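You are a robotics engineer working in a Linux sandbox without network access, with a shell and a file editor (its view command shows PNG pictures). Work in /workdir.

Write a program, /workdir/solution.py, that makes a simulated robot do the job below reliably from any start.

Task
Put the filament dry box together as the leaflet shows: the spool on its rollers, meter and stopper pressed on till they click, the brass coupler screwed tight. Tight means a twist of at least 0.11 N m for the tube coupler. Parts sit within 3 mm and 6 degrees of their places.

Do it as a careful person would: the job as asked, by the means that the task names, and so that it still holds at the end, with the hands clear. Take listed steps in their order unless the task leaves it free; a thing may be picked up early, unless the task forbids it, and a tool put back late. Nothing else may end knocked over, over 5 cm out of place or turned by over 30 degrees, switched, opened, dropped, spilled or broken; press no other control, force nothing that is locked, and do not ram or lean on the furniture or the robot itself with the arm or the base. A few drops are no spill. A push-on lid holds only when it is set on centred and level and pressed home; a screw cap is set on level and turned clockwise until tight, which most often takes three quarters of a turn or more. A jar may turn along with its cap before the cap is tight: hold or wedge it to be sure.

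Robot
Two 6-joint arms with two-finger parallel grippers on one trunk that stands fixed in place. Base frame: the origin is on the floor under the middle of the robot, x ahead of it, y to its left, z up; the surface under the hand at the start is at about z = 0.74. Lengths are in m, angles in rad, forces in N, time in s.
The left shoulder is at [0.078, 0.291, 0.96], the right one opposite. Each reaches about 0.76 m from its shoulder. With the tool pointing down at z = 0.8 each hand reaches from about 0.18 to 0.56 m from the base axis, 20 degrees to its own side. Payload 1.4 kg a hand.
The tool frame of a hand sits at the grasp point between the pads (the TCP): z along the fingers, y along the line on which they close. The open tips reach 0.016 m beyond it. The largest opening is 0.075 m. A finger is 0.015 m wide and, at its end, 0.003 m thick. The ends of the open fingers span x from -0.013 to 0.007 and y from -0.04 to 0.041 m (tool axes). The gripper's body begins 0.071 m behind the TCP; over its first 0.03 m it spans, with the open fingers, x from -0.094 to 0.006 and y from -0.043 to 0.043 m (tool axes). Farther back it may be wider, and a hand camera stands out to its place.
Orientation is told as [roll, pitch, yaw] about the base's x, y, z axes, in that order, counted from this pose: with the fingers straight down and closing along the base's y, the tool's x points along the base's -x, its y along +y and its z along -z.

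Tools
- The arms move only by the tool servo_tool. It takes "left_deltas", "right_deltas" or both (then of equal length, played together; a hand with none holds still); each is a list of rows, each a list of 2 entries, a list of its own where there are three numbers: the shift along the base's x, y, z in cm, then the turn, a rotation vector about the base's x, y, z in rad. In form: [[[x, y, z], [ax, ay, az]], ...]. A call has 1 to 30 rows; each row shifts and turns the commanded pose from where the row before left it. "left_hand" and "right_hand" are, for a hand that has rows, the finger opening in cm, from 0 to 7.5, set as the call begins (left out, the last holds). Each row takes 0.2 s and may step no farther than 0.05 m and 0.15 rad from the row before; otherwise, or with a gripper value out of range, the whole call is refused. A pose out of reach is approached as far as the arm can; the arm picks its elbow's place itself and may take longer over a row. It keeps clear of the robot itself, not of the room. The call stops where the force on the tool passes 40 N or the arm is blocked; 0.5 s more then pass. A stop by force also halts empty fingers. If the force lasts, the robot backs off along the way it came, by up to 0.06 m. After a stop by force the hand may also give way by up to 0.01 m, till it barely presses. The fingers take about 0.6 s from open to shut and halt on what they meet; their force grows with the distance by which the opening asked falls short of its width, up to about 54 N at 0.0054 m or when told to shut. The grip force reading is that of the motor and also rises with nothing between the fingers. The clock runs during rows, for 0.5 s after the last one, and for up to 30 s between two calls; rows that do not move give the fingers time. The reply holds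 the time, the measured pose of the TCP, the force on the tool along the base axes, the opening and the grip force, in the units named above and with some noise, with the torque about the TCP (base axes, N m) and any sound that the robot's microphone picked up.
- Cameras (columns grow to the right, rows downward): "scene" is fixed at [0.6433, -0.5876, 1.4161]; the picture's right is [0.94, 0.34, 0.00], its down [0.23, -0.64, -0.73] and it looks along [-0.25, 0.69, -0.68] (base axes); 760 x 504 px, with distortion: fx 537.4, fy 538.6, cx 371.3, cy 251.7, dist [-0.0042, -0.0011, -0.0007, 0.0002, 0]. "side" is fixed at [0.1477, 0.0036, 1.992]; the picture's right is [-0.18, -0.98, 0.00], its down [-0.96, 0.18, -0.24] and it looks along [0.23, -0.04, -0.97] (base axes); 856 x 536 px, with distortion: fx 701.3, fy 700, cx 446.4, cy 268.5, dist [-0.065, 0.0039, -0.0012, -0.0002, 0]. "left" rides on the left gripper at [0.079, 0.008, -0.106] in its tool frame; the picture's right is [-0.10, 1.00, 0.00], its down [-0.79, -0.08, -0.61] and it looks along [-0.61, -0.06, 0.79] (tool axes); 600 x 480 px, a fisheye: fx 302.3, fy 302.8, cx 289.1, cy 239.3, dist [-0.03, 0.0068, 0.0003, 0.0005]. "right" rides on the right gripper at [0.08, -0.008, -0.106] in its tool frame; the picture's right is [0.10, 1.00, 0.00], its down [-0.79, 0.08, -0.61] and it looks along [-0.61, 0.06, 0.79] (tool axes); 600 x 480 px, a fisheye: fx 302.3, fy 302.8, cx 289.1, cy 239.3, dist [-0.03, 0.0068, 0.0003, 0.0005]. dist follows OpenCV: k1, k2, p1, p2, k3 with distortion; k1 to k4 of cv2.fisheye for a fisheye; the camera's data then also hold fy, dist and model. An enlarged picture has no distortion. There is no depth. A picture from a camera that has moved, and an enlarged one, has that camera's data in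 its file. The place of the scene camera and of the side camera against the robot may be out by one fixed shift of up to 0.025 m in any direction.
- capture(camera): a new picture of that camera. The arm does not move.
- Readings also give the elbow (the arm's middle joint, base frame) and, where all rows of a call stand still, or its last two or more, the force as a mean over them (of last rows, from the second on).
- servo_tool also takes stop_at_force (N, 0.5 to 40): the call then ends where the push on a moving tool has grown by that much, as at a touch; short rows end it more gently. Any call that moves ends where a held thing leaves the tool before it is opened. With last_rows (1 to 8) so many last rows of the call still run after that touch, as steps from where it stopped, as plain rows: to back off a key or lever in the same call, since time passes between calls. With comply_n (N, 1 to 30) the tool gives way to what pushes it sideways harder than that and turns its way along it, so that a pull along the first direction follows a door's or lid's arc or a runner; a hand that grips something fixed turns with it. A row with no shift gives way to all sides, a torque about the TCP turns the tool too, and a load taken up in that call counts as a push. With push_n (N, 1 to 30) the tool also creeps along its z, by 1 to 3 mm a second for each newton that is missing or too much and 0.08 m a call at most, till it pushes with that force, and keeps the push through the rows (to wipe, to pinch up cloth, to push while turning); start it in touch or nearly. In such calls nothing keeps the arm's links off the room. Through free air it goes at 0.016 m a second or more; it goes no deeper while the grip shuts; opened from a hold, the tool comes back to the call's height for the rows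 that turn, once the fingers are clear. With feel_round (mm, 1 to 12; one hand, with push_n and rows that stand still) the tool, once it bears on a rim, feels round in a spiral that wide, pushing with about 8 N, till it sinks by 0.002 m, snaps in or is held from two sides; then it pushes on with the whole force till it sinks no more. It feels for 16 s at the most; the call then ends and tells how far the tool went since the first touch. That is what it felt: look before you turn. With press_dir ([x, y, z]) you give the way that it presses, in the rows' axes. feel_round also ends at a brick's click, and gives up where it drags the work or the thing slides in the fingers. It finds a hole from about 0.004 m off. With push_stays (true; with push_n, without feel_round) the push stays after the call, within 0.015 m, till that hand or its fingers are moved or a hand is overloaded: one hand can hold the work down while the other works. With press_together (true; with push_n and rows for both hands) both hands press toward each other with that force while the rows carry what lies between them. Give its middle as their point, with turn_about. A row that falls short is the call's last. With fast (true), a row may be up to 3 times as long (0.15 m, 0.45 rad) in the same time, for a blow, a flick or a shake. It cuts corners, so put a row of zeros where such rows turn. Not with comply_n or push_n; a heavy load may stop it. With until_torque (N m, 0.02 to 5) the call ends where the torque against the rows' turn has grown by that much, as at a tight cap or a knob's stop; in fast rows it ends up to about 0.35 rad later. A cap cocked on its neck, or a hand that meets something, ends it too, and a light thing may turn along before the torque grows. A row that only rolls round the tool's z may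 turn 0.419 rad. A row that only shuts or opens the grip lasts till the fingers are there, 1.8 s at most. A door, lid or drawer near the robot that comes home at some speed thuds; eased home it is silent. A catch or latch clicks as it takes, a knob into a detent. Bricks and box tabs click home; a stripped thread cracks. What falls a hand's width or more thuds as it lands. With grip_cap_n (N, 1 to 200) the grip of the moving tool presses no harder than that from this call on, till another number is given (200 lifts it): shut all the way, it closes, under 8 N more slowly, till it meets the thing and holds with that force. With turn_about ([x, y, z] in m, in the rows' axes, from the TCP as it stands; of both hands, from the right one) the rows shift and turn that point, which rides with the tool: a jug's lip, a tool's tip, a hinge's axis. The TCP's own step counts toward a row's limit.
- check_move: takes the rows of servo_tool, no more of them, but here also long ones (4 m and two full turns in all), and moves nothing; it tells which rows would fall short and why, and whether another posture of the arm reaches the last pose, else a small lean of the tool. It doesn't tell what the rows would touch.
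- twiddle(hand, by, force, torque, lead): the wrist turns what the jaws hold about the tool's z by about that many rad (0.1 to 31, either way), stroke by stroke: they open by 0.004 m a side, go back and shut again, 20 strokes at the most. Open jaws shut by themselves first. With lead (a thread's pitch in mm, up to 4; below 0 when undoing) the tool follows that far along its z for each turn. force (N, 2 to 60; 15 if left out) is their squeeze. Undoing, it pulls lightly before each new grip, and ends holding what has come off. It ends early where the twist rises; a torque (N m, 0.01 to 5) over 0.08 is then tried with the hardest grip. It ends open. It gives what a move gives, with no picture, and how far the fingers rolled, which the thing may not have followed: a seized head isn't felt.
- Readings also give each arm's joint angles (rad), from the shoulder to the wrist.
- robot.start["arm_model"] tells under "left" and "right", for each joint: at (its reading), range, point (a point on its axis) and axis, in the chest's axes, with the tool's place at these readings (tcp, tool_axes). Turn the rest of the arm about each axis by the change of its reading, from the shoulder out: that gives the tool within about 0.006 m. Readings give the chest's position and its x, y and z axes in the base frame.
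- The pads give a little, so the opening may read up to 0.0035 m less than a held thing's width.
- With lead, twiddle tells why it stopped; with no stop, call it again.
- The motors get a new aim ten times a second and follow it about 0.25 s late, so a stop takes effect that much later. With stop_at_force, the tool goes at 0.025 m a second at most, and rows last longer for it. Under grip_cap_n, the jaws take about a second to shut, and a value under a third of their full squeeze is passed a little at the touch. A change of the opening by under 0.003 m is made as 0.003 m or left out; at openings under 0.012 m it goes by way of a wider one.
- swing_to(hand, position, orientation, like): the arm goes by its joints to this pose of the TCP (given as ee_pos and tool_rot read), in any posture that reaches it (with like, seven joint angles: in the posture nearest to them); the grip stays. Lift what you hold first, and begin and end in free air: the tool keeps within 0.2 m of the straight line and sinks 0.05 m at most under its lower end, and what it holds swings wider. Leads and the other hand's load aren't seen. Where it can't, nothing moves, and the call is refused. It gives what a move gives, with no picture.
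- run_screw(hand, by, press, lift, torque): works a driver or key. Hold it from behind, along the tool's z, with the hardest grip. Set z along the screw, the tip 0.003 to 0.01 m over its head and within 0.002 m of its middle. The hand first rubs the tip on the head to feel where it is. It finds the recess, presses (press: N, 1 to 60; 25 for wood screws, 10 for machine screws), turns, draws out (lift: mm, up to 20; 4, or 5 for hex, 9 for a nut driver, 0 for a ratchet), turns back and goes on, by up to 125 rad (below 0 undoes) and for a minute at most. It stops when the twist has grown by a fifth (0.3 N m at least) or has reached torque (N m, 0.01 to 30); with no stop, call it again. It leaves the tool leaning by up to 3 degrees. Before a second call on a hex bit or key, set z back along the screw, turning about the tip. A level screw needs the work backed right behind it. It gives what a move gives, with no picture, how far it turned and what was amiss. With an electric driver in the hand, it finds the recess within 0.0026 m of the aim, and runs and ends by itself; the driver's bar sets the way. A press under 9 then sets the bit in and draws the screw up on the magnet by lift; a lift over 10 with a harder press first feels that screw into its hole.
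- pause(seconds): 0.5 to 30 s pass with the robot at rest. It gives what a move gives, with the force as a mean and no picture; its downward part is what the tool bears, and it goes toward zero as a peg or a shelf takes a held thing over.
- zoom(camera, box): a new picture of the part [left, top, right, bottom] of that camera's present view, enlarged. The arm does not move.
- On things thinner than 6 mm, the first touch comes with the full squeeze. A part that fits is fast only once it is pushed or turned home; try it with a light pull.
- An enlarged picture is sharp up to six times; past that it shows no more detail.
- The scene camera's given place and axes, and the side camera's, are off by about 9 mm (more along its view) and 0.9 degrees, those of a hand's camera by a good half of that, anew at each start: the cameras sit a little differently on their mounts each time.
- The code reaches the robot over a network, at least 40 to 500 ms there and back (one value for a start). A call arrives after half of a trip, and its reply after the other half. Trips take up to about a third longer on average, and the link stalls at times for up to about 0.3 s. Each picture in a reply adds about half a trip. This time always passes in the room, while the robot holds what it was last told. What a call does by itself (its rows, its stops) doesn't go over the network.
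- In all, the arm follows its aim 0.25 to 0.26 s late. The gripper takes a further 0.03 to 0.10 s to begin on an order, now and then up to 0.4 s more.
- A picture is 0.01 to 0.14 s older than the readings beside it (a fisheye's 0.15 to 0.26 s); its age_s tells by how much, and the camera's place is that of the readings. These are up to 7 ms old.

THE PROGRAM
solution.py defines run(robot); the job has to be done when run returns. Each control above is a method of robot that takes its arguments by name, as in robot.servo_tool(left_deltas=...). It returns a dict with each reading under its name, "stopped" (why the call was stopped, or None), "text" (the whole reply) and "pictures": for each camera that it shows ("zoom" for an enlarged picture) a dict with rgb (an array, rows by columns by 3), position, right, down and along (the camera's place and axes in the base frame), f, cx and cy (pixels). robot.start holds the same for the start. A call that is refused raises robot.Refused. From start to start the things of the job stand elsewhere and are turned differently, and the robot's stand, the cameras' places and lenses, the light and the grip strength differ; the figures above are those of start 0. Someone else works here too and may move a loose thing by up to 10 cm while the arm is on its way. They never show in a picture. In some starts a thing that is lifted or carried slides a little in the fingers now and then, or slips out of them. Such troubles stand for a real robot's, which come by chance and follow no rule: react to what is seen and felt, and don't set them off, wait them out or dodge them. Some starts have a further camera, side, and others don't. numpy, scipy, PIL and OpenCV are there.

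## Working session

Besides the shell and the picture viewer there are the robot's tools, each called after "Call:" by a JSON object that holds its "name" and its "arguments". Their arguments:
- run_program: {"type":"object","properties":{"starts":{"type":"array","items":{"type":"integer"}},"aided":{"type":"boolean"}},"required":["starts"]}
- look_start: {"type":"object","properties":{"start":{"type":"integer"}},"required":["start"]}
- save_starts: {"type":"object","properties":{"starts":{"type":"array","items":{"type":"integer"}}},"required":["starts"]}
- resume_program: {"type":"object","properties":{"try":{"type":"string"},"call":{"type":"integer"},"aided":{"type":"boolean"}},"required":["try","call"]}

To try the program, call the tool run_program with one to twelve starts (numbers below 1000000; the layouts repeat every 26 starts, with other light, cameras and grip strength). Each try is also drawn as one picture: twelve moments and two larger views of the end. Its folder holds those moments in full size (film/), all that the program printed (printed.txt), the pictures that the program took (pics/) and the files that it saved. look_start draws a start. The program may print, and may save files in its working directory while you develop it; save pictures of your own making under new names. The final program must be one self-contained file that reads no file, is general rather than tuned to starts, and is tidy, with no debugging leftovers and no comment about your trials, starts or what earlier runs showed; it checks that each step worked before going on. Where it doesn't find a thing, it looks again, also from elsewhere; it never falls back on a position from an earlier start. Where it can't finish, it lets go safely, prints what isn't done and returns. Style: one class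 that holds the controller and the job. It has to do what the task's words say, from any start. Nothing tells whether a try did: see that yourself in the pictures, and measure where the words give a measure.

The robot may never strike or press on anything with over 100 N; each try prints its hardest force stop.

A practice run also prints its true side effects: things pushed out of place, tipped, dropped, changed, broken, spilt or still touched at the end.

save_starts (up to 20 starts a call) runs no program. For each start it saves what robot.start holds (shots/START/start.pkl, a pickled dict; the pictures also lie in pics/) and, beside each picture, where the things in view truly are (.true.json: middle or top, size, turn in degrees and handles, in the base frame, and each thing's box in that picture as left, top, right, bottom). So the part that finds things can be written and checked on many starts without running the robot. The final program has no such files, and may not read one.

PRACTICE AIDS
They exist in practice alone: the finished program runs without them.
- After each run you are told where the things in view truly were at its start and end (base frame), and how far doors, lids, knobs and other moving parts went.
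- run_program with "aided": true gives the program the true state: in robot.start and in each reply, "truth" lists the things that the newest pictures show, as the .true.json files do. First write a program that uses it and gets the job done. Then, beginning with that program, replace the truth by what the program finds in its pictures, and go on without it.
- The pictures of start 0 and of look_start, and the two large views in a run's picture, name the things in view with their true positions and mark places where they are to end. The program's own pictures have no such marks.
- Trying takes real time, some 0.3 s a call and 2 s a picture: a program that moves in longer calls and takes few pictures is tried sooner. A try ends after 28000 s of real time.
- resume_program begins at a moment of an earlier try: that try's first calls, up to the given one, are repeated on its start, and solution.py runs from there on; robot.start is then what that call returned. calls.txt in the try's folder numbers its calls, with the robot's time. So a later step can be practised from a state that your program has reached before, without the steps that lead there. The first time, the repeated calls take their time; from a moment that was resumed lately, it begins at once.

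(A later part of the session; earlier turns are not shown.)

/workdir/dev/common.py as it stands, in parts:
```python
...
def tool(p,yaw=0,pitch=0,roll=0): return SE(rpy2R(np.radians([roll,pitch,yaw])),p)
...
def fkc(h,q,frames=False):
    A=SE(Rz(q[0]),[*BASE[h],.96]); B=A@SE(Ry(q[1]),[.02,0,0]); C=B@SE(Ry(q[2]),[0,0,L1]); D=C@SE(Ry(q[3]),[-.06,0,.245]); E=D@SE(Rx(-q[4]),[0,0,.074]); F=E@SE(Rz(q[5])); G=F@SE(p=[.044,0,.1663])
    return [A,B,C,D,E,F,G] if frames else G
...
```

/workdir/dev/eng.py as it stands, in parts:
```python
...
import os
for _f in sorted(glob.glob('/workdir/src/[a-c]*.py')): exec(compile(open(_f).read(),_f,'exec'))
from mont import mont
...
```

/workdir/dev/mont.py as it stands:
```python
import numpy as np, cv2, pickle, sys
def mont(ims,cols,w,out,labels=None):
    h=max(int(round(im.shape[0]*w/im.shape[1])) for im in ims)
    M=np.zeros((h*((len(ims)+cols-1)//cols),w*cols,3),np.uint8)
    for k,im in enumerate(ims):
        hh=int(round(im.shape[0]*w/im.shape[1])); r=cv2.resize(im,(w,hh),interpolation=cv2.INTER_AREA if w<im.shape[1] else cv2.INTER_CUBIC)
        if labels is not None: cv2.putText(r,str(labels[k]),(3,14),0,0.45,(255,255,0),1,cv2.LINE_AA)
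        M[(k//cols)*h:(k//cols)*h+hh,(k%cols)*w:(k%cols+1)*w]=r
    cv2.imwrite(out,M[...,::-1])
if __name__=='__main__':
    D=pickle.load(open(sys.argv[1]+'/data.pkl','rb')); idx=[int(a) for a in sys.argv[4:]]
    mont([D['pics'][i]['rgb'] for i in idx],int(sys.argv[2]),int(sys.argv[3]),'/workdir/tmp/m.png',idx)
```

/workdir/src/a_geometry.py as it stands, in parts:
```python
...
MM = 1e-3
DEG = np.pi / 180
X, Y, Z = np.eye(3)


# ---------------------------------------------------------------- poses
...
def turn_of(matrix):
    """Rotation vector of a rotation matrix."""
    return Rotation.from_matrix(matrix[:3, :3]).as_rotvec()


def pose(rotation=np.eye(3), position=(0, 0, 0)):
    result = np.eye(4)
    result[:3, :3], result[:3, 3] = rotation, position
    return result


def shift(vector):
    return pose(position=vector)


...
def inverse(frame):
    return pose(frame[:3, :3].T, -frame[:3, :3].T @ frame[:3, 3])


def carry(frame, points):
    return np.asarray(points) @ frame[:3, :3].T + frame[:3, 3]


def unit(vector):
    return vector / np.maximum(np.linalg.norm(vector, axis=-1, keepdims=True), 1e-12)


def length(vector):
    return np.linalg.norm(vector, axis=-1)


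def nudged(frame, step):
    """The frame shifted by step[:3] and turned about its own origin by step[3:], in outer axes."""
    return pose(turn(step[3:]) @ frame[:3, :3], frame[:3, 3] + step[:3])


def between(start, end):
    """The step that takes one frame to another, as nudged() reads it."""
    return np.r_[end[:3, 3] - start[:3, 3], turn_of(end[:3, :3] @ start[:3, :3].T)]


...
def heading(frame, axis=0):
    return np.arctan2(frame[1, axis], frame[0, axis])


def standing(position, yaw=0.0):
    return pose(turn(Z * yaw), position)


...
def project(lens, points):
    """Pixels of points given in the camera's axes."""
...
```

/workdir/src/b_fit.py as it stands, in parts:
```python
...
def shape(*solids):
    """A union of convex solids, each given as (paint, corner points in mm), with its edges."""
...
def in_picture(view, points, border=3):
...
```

View /workdir/tmp/m.png

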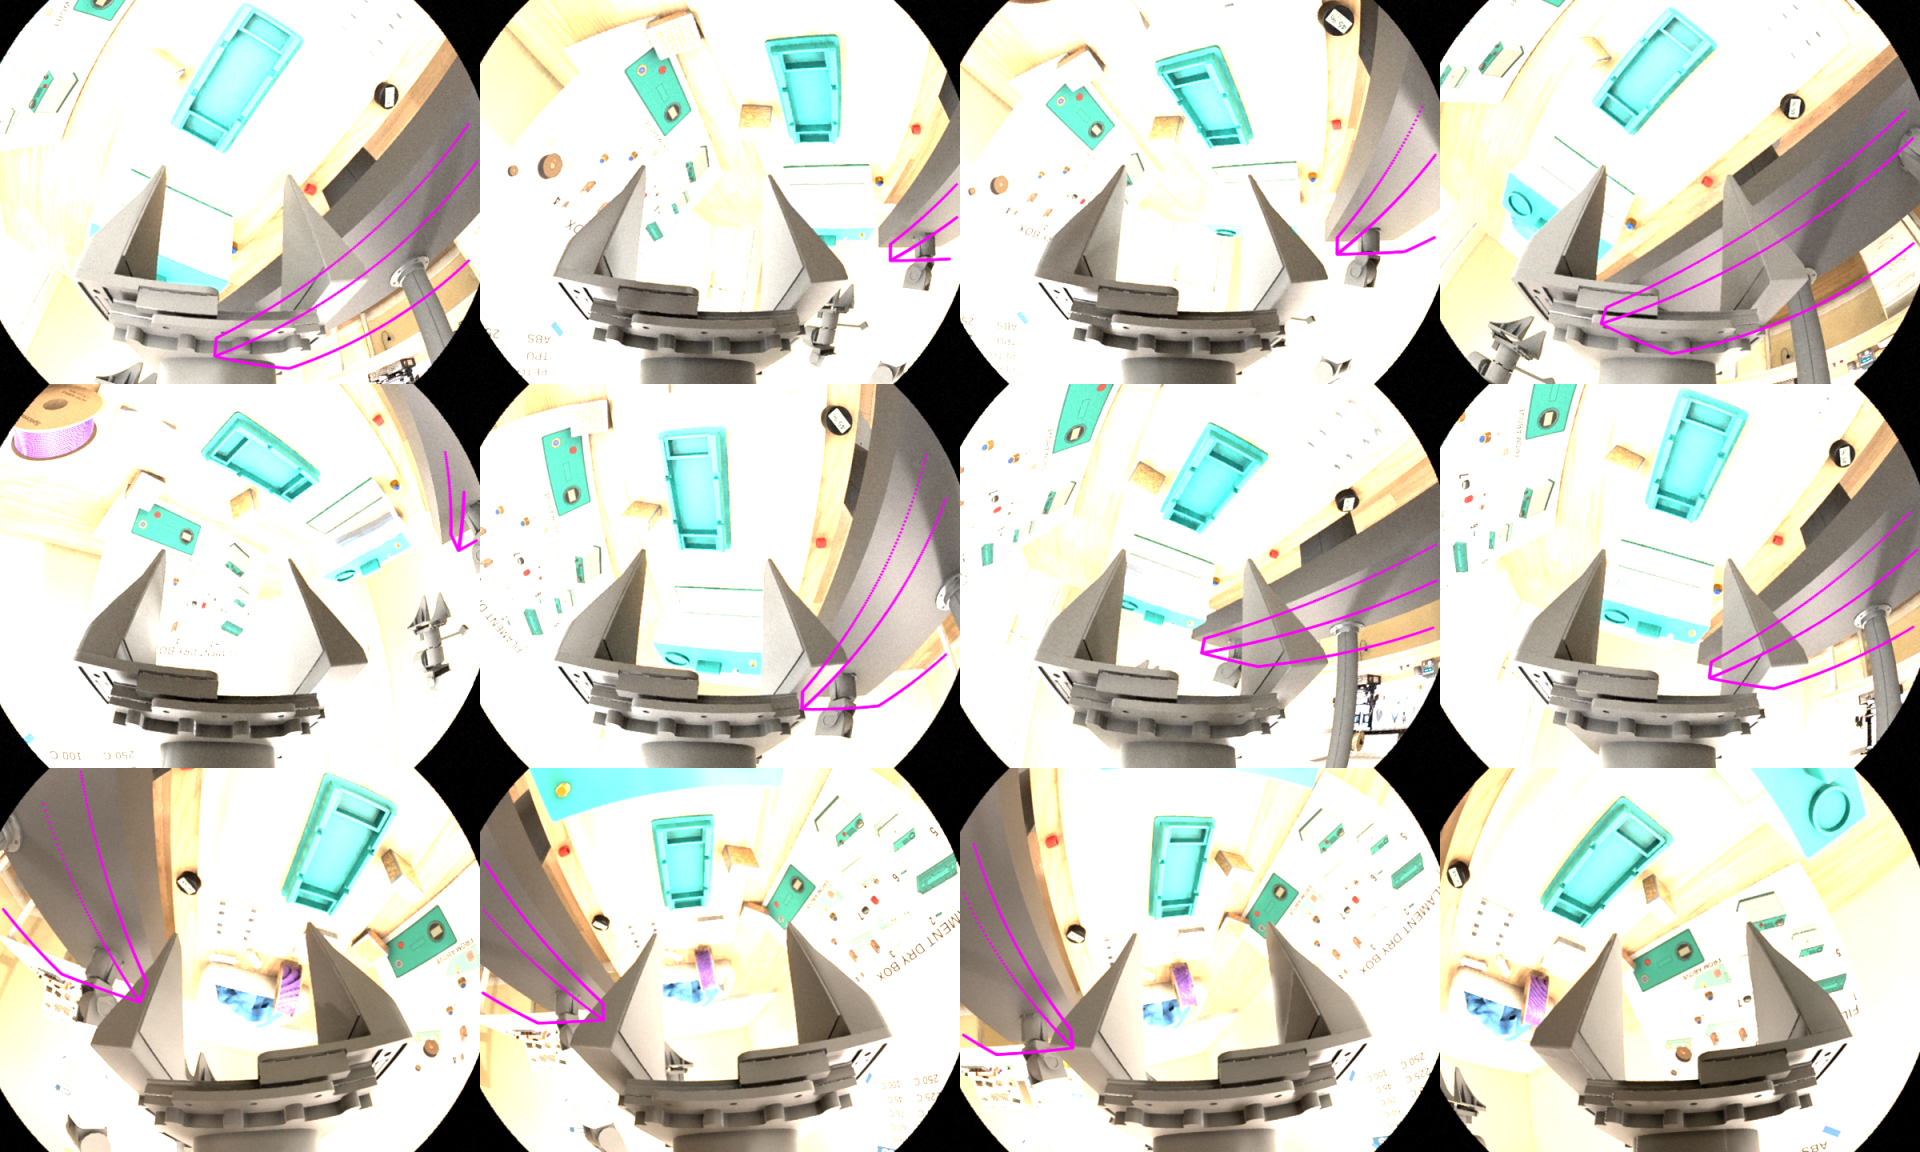

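```bash
cd /workdir && cat > tmp/stand2.py <<'E'
import sys; sys.path.insert(0,'dev')
from eng import *
V=pickle.load(open('tmp/v8.pkl','rb'))
xs=np.arange(-.2,.25,.002); zs=np.arange(.7,1.0,.002); ys=np.linspace(-.35,.35,24)
P=np.stack(np.meshgrid(xs,ys,zs,indexing='ij'),-1); S=np.zeros((len(xs),len(zs))); N=S+1e-3
for v,s in V:
    g=np.log(cv2.GaussianBlur(v.rgb.astype(np.float32).mean(2),(0,0),1.5)+5); m=np.minimum(np.hypot(cv2.Sobel(g,-1,1,0),cv2.Sobel(g,-1,0,1)),.25)
    v.blockers=[]; Q=P.reshape(-1,3); ok=in_picture(v,Q); px=project(v.lens,carry(inverse(v.pose),Q)).astype(int); ok&=~((px[:,1]>190)&(px[:,0]>90)&(px[:,0]<500))
    val=np.zeros(len(Q)); val[ok]=m[px[ok,1],px[ok,0]]; S+=val.reshape(P.shape[:3]).sum(1); N+=ok.reshape(P.shape[:3]).sum(1)
R=S/(N+20); im=cv2.applyColorMap(np.uint8(np.clip(R/R.max()*255,0,255)).T[::-1],cv2.COLORMAP_VIRIDIS); cv2.imwrite('tmp/m.png',cv2.resize(im,None,fx=4,fy=4))
from scipy.ndimage import maximum_filter
for i,j in np.argwhere((R==maximum_filter(R,15))&(R>.45*R.max())): print(round(xs[i],3),round(zs[j],3),round(R[i,j],3))
E
python3 tmp/stand2.py
```

```text
-0.188 0.822 0.163
-0.188 0.984 0.124
-0.178 0.918 0.117
-0.172 0.986 0.118
-0.168 0.968 0.121
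-0.124 0.972 0.117
-0.116 0.93 0.105
-0.096 0.852 0.201
-0.094 0.978 0.114
-0.092 0.936 0.104
-0.076 0.938 0.107
-0.072 0.986 0.116
-0.04 0.99 0.111
-0.022 0.992 0.113
0.022 0.918 0.149
0.06 0.998 0.144
0.068 0.94 0.147
0.084 0.916 0.129
0.114 0.966 0.144
0.114 1.0 0.156
0.16 0.74 0.225
0.162 0.792 0.205
0.164 0.86 0.147
0.206 0.748 0.195
0.214 0.838 0.146
0.222 0.864 0.146
0.222 0.996 0.106
0.24 0.9 0.128
0.248 0.738 0.115
0.248 0.856 0.13
```

View /workdir/tmp/m.png

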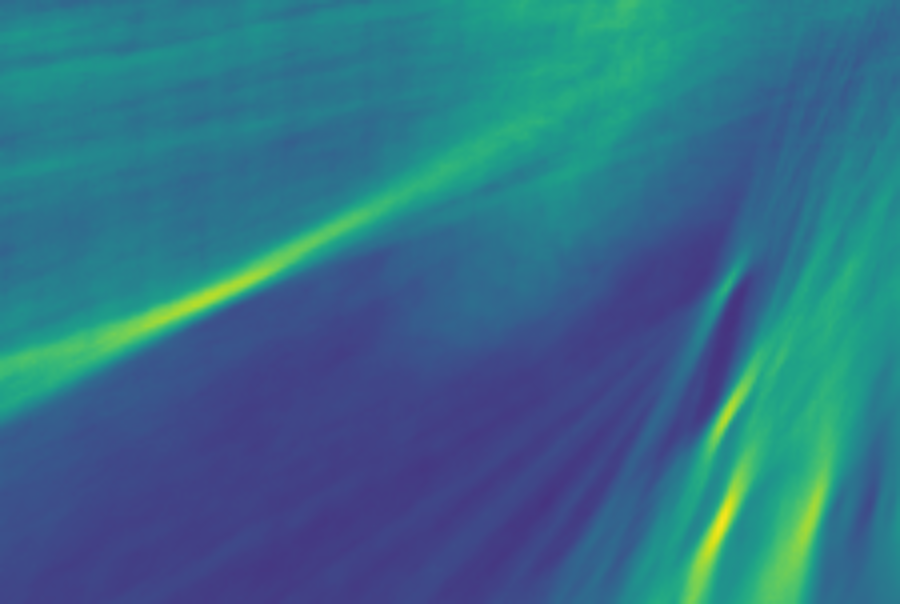

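```bash
cd /workdir
python3 - <<'E'
import sys; sys.path.insert(0,'dev')
from eng import *
D=pickle.load(open('runs/007_start19/data.pkl','rb'))
print([(i,p['cam'],p['tag']) for i,p in enumerate(D['pics'])])
ps=[p for p in D['pics']]
mont([np.clip(p['rgb']*1.4,0,255).astype(np.uint8) for p in ps],6,300,'tmp/m.png',range(len(ps)))
E
```

```text
[(0, 'right', 'own0.075'), (1, 'right', 'ownz0.075'), (2, 'right', 'own0.05'), (3, 'right', 'ownz0.05'), (4, 'right', 'own0.03'), (5, 'right', 'ownz0.03'), (6, 'right', 'own0.0'), (7, 'right', 'ownz0.0'), (8, 'left', 'own0.075'), (9, 'left', 'ownz0.075'), (10, 'left', 'own0.05'), (11, 'left', 'ownz0.05'), (12, 'left', 'own0.03'), (13, 'left', 'ownz0.03'), (14, 'left', 'own0.0'), (15, 'left', 'ownz0.0'), (16, 'left', ''), (17, 'left', 'y0'), (18, 'scene', 'y0'), (19, 'side', 'y0'), (20, 'left', 'y45'), (21, 'scene', 'y45'), (22, 'side', 'y45'), (23, 'left', 'y90'), (24, 'scene', 'y90'), (25, 'side', 'y90'), (26, 'left', 'y135'), (27, 'scene', 'y135'), (28, 'side', 'y135'), (29, 'left', 'y-45'), (30, 'scene', 'y-45'), (31, 'side', 'y-45'), (32, 'left', 'y0'), (33, 'scene', 'y0'), (34, 'side', 'y0')]
```

View /workdir/tmp/m.png

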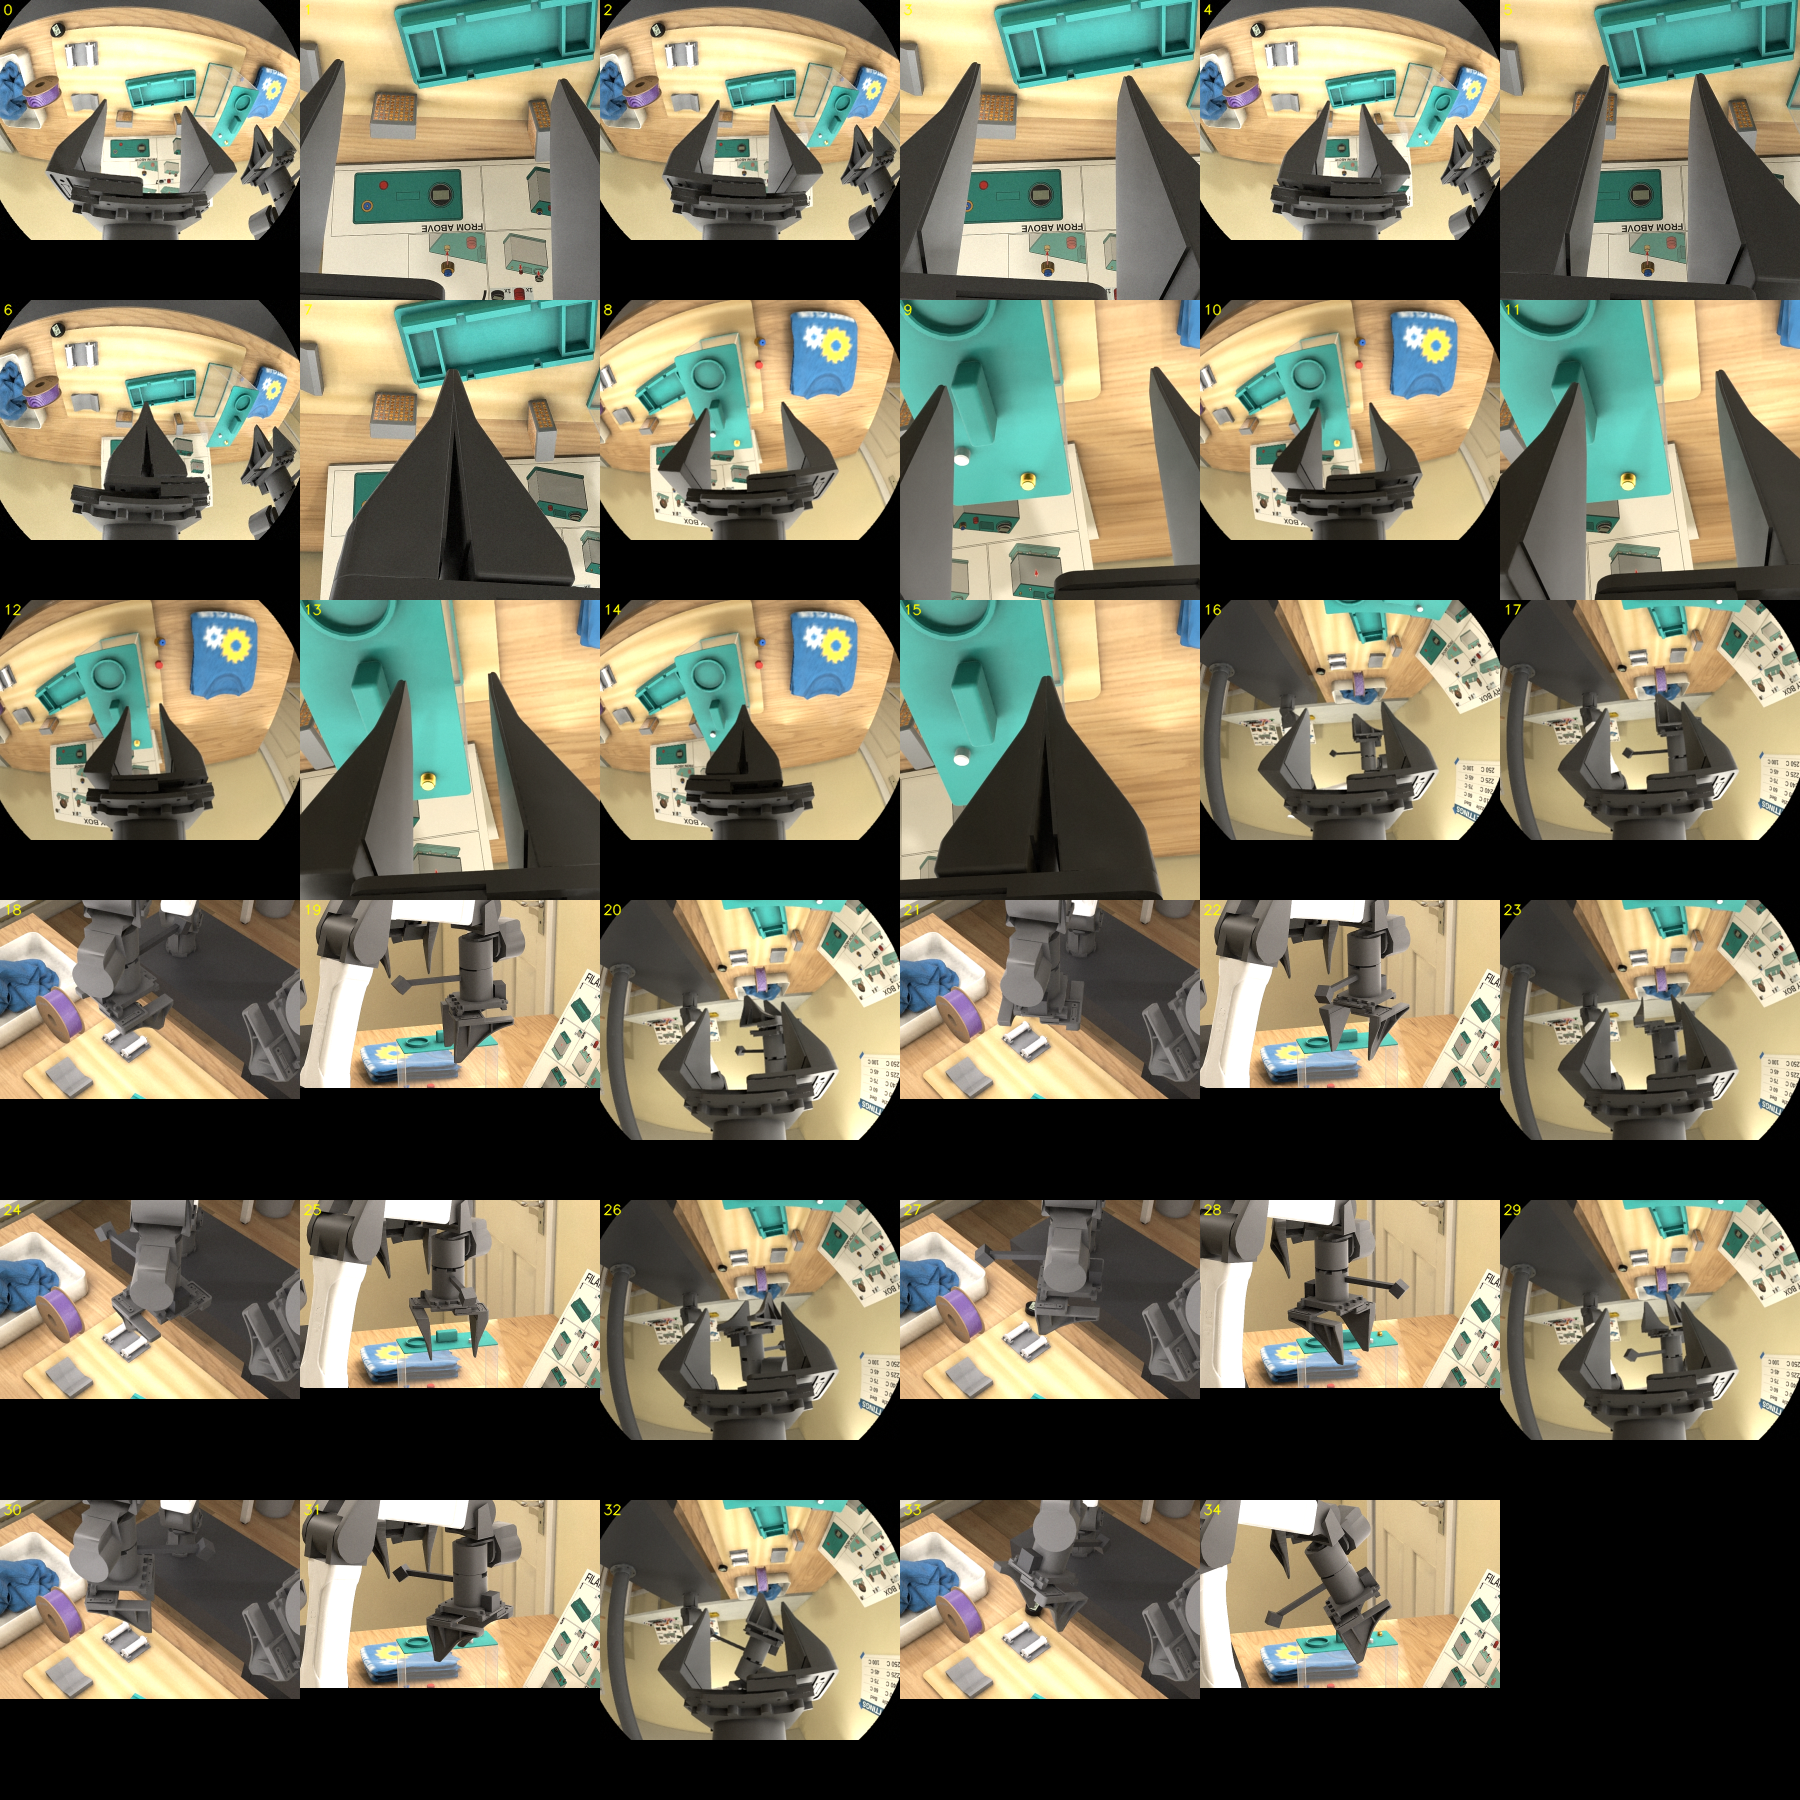

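```bash
cd /workdir && df -h . | tail -1 && ls runs/008_start8 runs/008_start8/pics | head -20 && python3 - <<'E'
import re
s=open('src/a_geometry.py').read()
s=s.replace('''def unit(vector):''','''def carry_each(frames, points):
    """Points carried by each frame of a stack."""
    return points @ np.swapaxes(frames[..., :3, :3], -1, -2) + frames[..., None, :3, 3]


def spins(axis, angles):
    """A stack of frames turned about one axis."""
    cross = np.zeros((4, 4))
    cross[:3, :3] = np.cross(np.eye(3), axis)
    angles = np.asarray(angles, float)[..., None, None]
    return np.eye(4) + np.sin(angles) * cross + (1 - np.cos(angles)) * (cross @ cross)


def unit(vector):''')
open('src/a_geometry.py','w').write(s)
E
cat > src/d_arms.py <<'E'


# ---------------------------------------------------------------- kinematics

# Joint axes and their offsets from the joint before: swivel, shoulder, elbow, wrist pitch, wrist side, roll.
LINKS = ((Z, (0, 0, 0)), (Y, (0.02, 0, 0)), (Y, (0, 0, 0.264)), (Y, (-0.06, 0, 0.245)), (-X, (0, 0, 0.074)), (Z, (0, 0, 0)))
TOOL_OFFSET = np.array([0.044, 0, 0.1663])
UPPER_ARM, FOREARM, ELBOW_CRANK = 0.264, np.hypot(0.245, 0.06), np.arctan2(0.06, 0.245)
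JOINT_LOW = np.array([-2.2, -1.0, ELBOW_CRANK + 0.25, -1.535, -1.535, -2.059])
JOINT_HIGH = np.array([2.2, 2.05, 2.9, 1.535, 1.535, 2.059])
FRICTION_LAG = np.array([10, 24, 15, 13, 16, 14]) * 1e-3      # how far a joint trails its command
BACKLASH = np.array([3.3, 0, 0, 0, 2.1, 1.5]) * 1e-3
# Expected size of an arm's errors: joint zeros, sag, the foot's pose, the tool's pose.
ERROR_SPREAD = np.repeat([0.03, 0.04, 0.007, 0.012, 0.002, 0.005], [6, 4, 3, 3, 3, 3])


def link_frames(joints):
    """Frames of the six links and of the tool, relative to the arm's foot; joints may be a stack."""
    frames = [np.eye(4)]
    for k, (axis, offset) in enumerate(LINKS):
        frames.append(frames[-1] @ shift(offset) @ spins(axis, joints[..., k]))
    return frames[1:] + [frames[-1] @ shift(TOOL_OFFSET)]


def solve_joints(tool):
    """Joint angles for tool poses relative to the arm's foot (nan where out of reach)."""
    x, z = tool[..., :3, 0], tool[..., :3, 2]
    wrist = tool[..., :3, 3] - TOOL_OFFSET[0] * x - TOOL_OFFSET[2] * z
    swivel = np.arctan2(wrist[..., 1], wrist[..., 0])
    level = np.swapaxes(spins(Z, swivel)[..., :3, :3], -1, -2)
    x, z, wrist = (np.moveaxis((level @ v[..., None])[..., 0], -1, 0) for v in (x, z, wrist))
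    pitch, side = np.arctan2(z[0], z[2]) % (2 * np.pi), np.arcsin(np.clip(z[1], -1, 1))
    out = wrist[0] - LINKS[1][1][0] - LINKS[4][1][2] * np.sin(pitch)
    up = wrist[2] - LINKS[4][1][2] * np.cos(pitch)
    cosine = (out ** 2 + up ** 2 - UPPER_ARM ** 2 - FOREARM ** 2) / (2 * UPPER_ARM * FOREARM)
    bend = np.where(np.abs(cosine) < 1, np.arccos(np.clip(cosine, -1, 1)), np.nan)
    shoulder = np.arctan2(out, up) - np.arctan2(FOREARM * np.sin(bend), UPPER_ARM + FOREARM * np.cos(bend))
    roll = np.arctan2(x[1] * np.cos(side) - (x[0] * np.sin(pitch) + x[2] * np.cos(pitch)) * np.sin(side),
                      x[0] * np.cos(pitch) - x[2] * np.sin(pitch))
    elbow = bend + ELBOW_CRANK
    return np.stack([swivel, shoulder, elbow, pitch - shoulder - elbow, side, roll], -1)


def joint_errors(errors, joints):
    """How far the links stand from their readings: zero offsets, and sag in proportion to gravity's lever."""
    slopes = np.cumsum(joints[..., 1:4], -1) - [0, ELBOW_CRANK, 0]
    levers = np.cumsum((np.sin(slopes) * [UPPER_ARM, FOREARM, 0.14])[..., ::-1], -1)[..., ::-1]
    sideways = -0.07 * np.sin(joints[..., 4:5]) * np.cos(slopes[..., 2:])
    still = np.zeros_like(sideways)
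    return errors[:6] + np.concatenate([still, errors[6:9] * levers, -errors[9] * sideways, still], -1)


def true_frames(arm, joints, errors=None):
    """Where the links and the tool of an arm really are, by its calibration."""
    errors = arm.errors if errors is None else errors
    frames = [nudged(arm.foot, errors[10:16]) @ f for f in link_frames(joints + joint_errors(errors, joints))]
    return frames[:-1] + [frames[-1] @ nudged(np.eye(4), errors[16:])]


def true_tool(arm, joints=None):
    return true_frames(arm, arm.joints if joints is None else joints)[-1]


def joints_for(arm, tool):
    """The joint angles at which the tool really has the given poses."""
    ideal = solve_joints(inverse(nudged(arm.foot, arm.errors[10:16])) @ tool @ inverse(nudged(np.eye(4), arm.errors[16:])))
    return ideal - joint_errors(arm.errors, ideal - arm.errors[:6])


def joint_room(joints):
    """Distance from the nearest joint limit, negative where a pose is out of reach."""
    return np.nan_to_num(np.minimum(joints - JOINT_LOW, JOINT_HIGH - joints).min(-1), nan=-1)


def tool_slopes(arm, joints, point):
    """Motion of a point that rides with the tool, and the tool's turn, per joint angle."""
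    frames = true_frames(arm, joints)
    axes = [frame[:3, :3] @ axis for frame, (axis, _) in zip(frames, LINKS)]
    return np.array([np.r_[np.cross(axis, point - frame[:3, 3]), axis] for frame, axis in zip(frames, axes)]).T


def calibrate(arms, sightings, landmark):
    """Errors of the arms, and the pose of a landmark, that best explain how the hand cameras saw it."""
    size = len(ERROR_SPREAD)
    state = np.concatenate([arm.errors for arm in arms] + [np.zeros(6)])
    level = between(landmark, standing([*landmark[:2, 3], BOARD], heading(landmark)))
    expected = np.r_[np.zeros(size * len(arms)), level]
    spread = np.concatenate([ERROR_SPREAD] * len(arms) + [[1, 1, 0.003, 0.012, 0.012, 1]])

    def gaps(values):
        place, result = nudged(landmark, values[-6:]), np.zeros((len(sightings), 6))
        for k, arm in enumerate(arms):
            own = [i for i, s in enumerate(sightings) if s.arm is arm]
            if own:
                tools = true_frames(arm, np.array([sightings[i].joints for i in own]), values[k * size:(k + 1) * size])[-1]
                seen = tools @ np.array([sightings[i].from_tool for i in own])
                result[own] = np.c_[seen[:, :3, 3] - place[:3, 3], turn_of(seen @ inverse(place))]
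        return result / np.repeat([0.0009, 0.004], 3)

    for _ in range(4):
        now = gaps(state)
        weight = np.repeat(1 / (1 + (now ** 2).sum(1) / (4 * np.median((now ** 2).sum(1)) + 12)), 6)
        slopes = np.stack([(gaps(state + 1e-6 * e) - now).ravel() for e in np.eye(len(state))], 1) / 1e-6
        state = state - np.linalg.solve(slopes.T @ (slopes * weight[:, None]) + np.diag(spread ** -2),
                                        slopes.T @ (now.ravel() * weight) + (state - expected) / spread ** 2)
    return [state[k * size:(k + 1) * size] for k in range(len(arms))], nudged(landmark, state[-6:]), length(gaps(state))


# ---------------------------------------------------------------- clearance

FAR = 0.03      # clearances beyond this are not told apart


def box(frame, half_sizes):
    return Record(frame=frame, half=np.array(half_sizes, float), round=False)


def drum(frame, radius, half_height):
    return Record(frame=frame, half=np.array([radius, radius, half_height], float), round=True)


def placed(solids, frame):
    return [Record(frame=frame @ solid.frame, half=solid.half, round=solid.round) for solid in solids]


def distance_to(solid, points):
    """Signed distance from points to a box or drum."""
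    local = carry(inverse(solid.frame), points)
    if solid.round:
        beyond = np.stack([length(local[..., :2]), np.abs(local[..., 2])], -1) - solid.half[1:]
    else:
        beyond = np.abs(local) - solid.half
    return length(np.maximum(beyond, 0)) + np.minimum(beyond.max(-1), 0)


def clearance(balls, radii, solids):
    """For each set of balls (sets, balls, 3), the least gap to the solids."""
    gaps = np.full(balls.shape[:2], FAR)
    x, y, z = (np.ascontiguousarray(balls[..., k]) for k in range(3))
    for solid in solids:
        centre, extent = solid.frame[:3, 3], np.abs(solid.frame[:3, :3]) @ solid.half + FAR
        near = np.nonzero((np.abs(z - centre[2]) < extent[2] + radii) & (np.abs(x - centre[0]) < extent[0] + radii)
                          & (np.abs(y - centre[1]) < extent[1] + radii))
        gaps[near] = np.minimum(gaps[near], distance_to(solid, balls[near]) - radii[near[1]])
    return gaps.min(1)


def hand_balls(opening):
    """Balls (x, y, z, radius) in the tool frame that fill the hand; the farther from the tips, the more padded."""
    balls = [(88, 0, -118, 32)] + [(x, 0, -122, 14) for x in (0, 20, 40, 60)] + [(-44, 0, z, 38) for z in (-105, -135, -165)]
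    balls += [(x, y, -76, 18) for x in (-84, -57, -31, -4) for y in (-40, -13, 13, 40)]
    for z, back, thickness, count in ((14.5, -5.5, 3, 3), (9, -10, 4, 4), (2, -17, 5, 4), (-6, -24, 7, 4), (-16, -34, 10, 4),
                                      (-28, -53, 15, 4), (-40, -78, 21, 5), (-55, -97, 29, 5)):
        radius = thickness / 2
        balls += [(x, side * (opening / 2 / MM + radius), z, radius + max(0, -z) / 20)
                  for x in np.linspace(back + radius, 6.5 - radius, count) for side in (-1, 1)]
    return np.array(balls) * MM


def arm_clearance(arm, joints, balls, solids):
    """Least gap between the solids and an arm whose tool carries the given balls, for a stack of joint angles."""
    frames = true_frames(arm, joints)
    forearm = np.array([(-0.06, 0, 0.1), (-0.06, 0, 0.17), (-0.06, 0, 0.245)])
    wrist = np.array([(0, 0, 0.04), (-0.06, 0, 0.074)])
    centres = np.concatenate([carry_each(frames[-1], balls[:, :3]), carry_each(frames[2], forearm),
                              carry_each(frames[3], wrist)], 1)
    return clearance(centres, np.r_[balls[:, 3], [0.05] * 5], solids)


def strides(start, end, size):
    """Evenly spaced joint angles from just after start to end, no joint moving by more than size at a time."""
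    count = max(1, int(np.ceil(np.abs(end - start).max() / size)))
    return start + (end - start) * (np.arange(1, count + 1) / count)[:, None]
E
python3 - <<'E'
s=open('/workdir/src/a_geometry.py').read()
s=s.replace('''    """Rotation vector of a rotation matrix."""
    return Rotation.from_matrix(matrix[:3, :3]).as_rotvec()''','''    """Rotation vector of a rotation matrix or pose, or of a stack of them."""
    return Rotation.from_matrix(matrix[..., :3, :3]).as_rotvec()''')
s=s.replace("X, Y, Z = np.eye(3)\n","X, Y, Z = np.eye(3)\nTABLE, BOARD = 0.74, 0.746      # heights of the table and of the board that the kit lies on\n")
open('/workdir/src/a_geometry.py','w').write(s)
E
sed -i 's/\[a-c\]\*.py/[a-f]*.py/' dev/eng.py && python3 - <<'E'
import sys; sys.path.insert(0,'/workdir/dev')
from eng import *
import common as cm, time
rng=np.random.default_rng(0)
arm=Record(foot=shift([.06,.3,.96]),errors=rng.normal(size=22)*ERROR_SPREAD,joints=None)
q=rng.uniform(JOINT_LOW*.3+.1,JOINT_HIGH*.6,(1000,6)); q[:,2]+=.6
t=time.time(); T=true_tool(arm,q); q2=joints_for(arm,T); print(time.time()-t, np.nanpercentile(np.abs(q2-q).max(1),[50,90]))
print(np.abs(link_frames(q[0])[-1]+shift([.06,.3,.96])-np.eye(4)-cm.fkc('left',q[0])).max(), len(hand_balls(.03)))
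E
```

```text
/dev/vda        252G  2.6G   79G   4% /
runs/008_start8:
calls.txt
data.pkl
film
film.png
pics
printed.txt
solution.py

runs/008_start8/pics:
000_left.json
000_left.png
000_right.json
000_right.png
000_scene.json
000_scene.png
000_side.json
000_side.png
001_zoom.json
001_zoom.png
0.0043070316314697266 [0. 0.]
1.1102230246251565e-16 90
```

```bash
cd /workdir && ls src && cat runs/008_start8/calls.txt | head -8 && cat runs/008_start8/pics/001_zoom.json && python3 - <<'E'
import pickle,cv2,numpy as np,glob
D=pickle.load(open('runs/008_start8/data.pkl','rb'))
f=sorted(glob.glob('runs/008_start8/pics/*.png')); print(len(f),f[3:8],len(D['pics']))
print(np.abs(cv2.imread('runs/008_start8/pics/001_zoom.png')[...,::-1].astype(int)-D['pics'][0]['rgb']).max())
print({k:v for k,v in D['pics'][0].items() if k not in('rgb','state','truth','cmd')})
print(D['log'][0][2].keys())
E
```

```text
a_geometry.py
b_fit.py
c_models.py
d_arms.py
1 0.1 s zoom
2 0.4 s zoom
3 4.6 s servo_tool
4 8.1 s servo_tool
5 8.2 s capture
6 8.5 s zoom
7 8.7 s zoom
8 9.0 s zoom
{"position": [0.2311, 0.1285, 1.0791], "right": [0.1126, 0.9937, 0.0069], "down": [0.7807, -0.0927, 0.618], "along": [0.6147, -0.0642, -0.7862], "f": 816.9, "cx": 296.9, "cy": 233.6, "age_s": 0.234}58 ['runs/008_start8/pics/000_side.png', 'runs/008_start8/pics/001_zoom.png', 'runs/008_start8/pics/002_zoom.png', 'runs/008_start8/pics/006_scene.png', 'runs/008_start8/pics/007_zoom.png'] 54
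0
{'position': array([0.2311, 0.1285, 1.0791]), 'right': array([0.1126, 0.9937, 0.0069]), 'down': array([ 0.7807, -0.0927,  0.618 ]), 'along': array([ 0.6147, -0.0642, -0.7862]), 'f': 816.9, 'cx': 296.9, 'cy': 233.6, 'age_s': 0.234, 'cam': 'left', 'tag': 'own', 'box': [190, 160, 390, 360]}
dict_keys(['stopped', 'text', '2.70 times; it has an f, cx and cy of its own', 'truth'])
```

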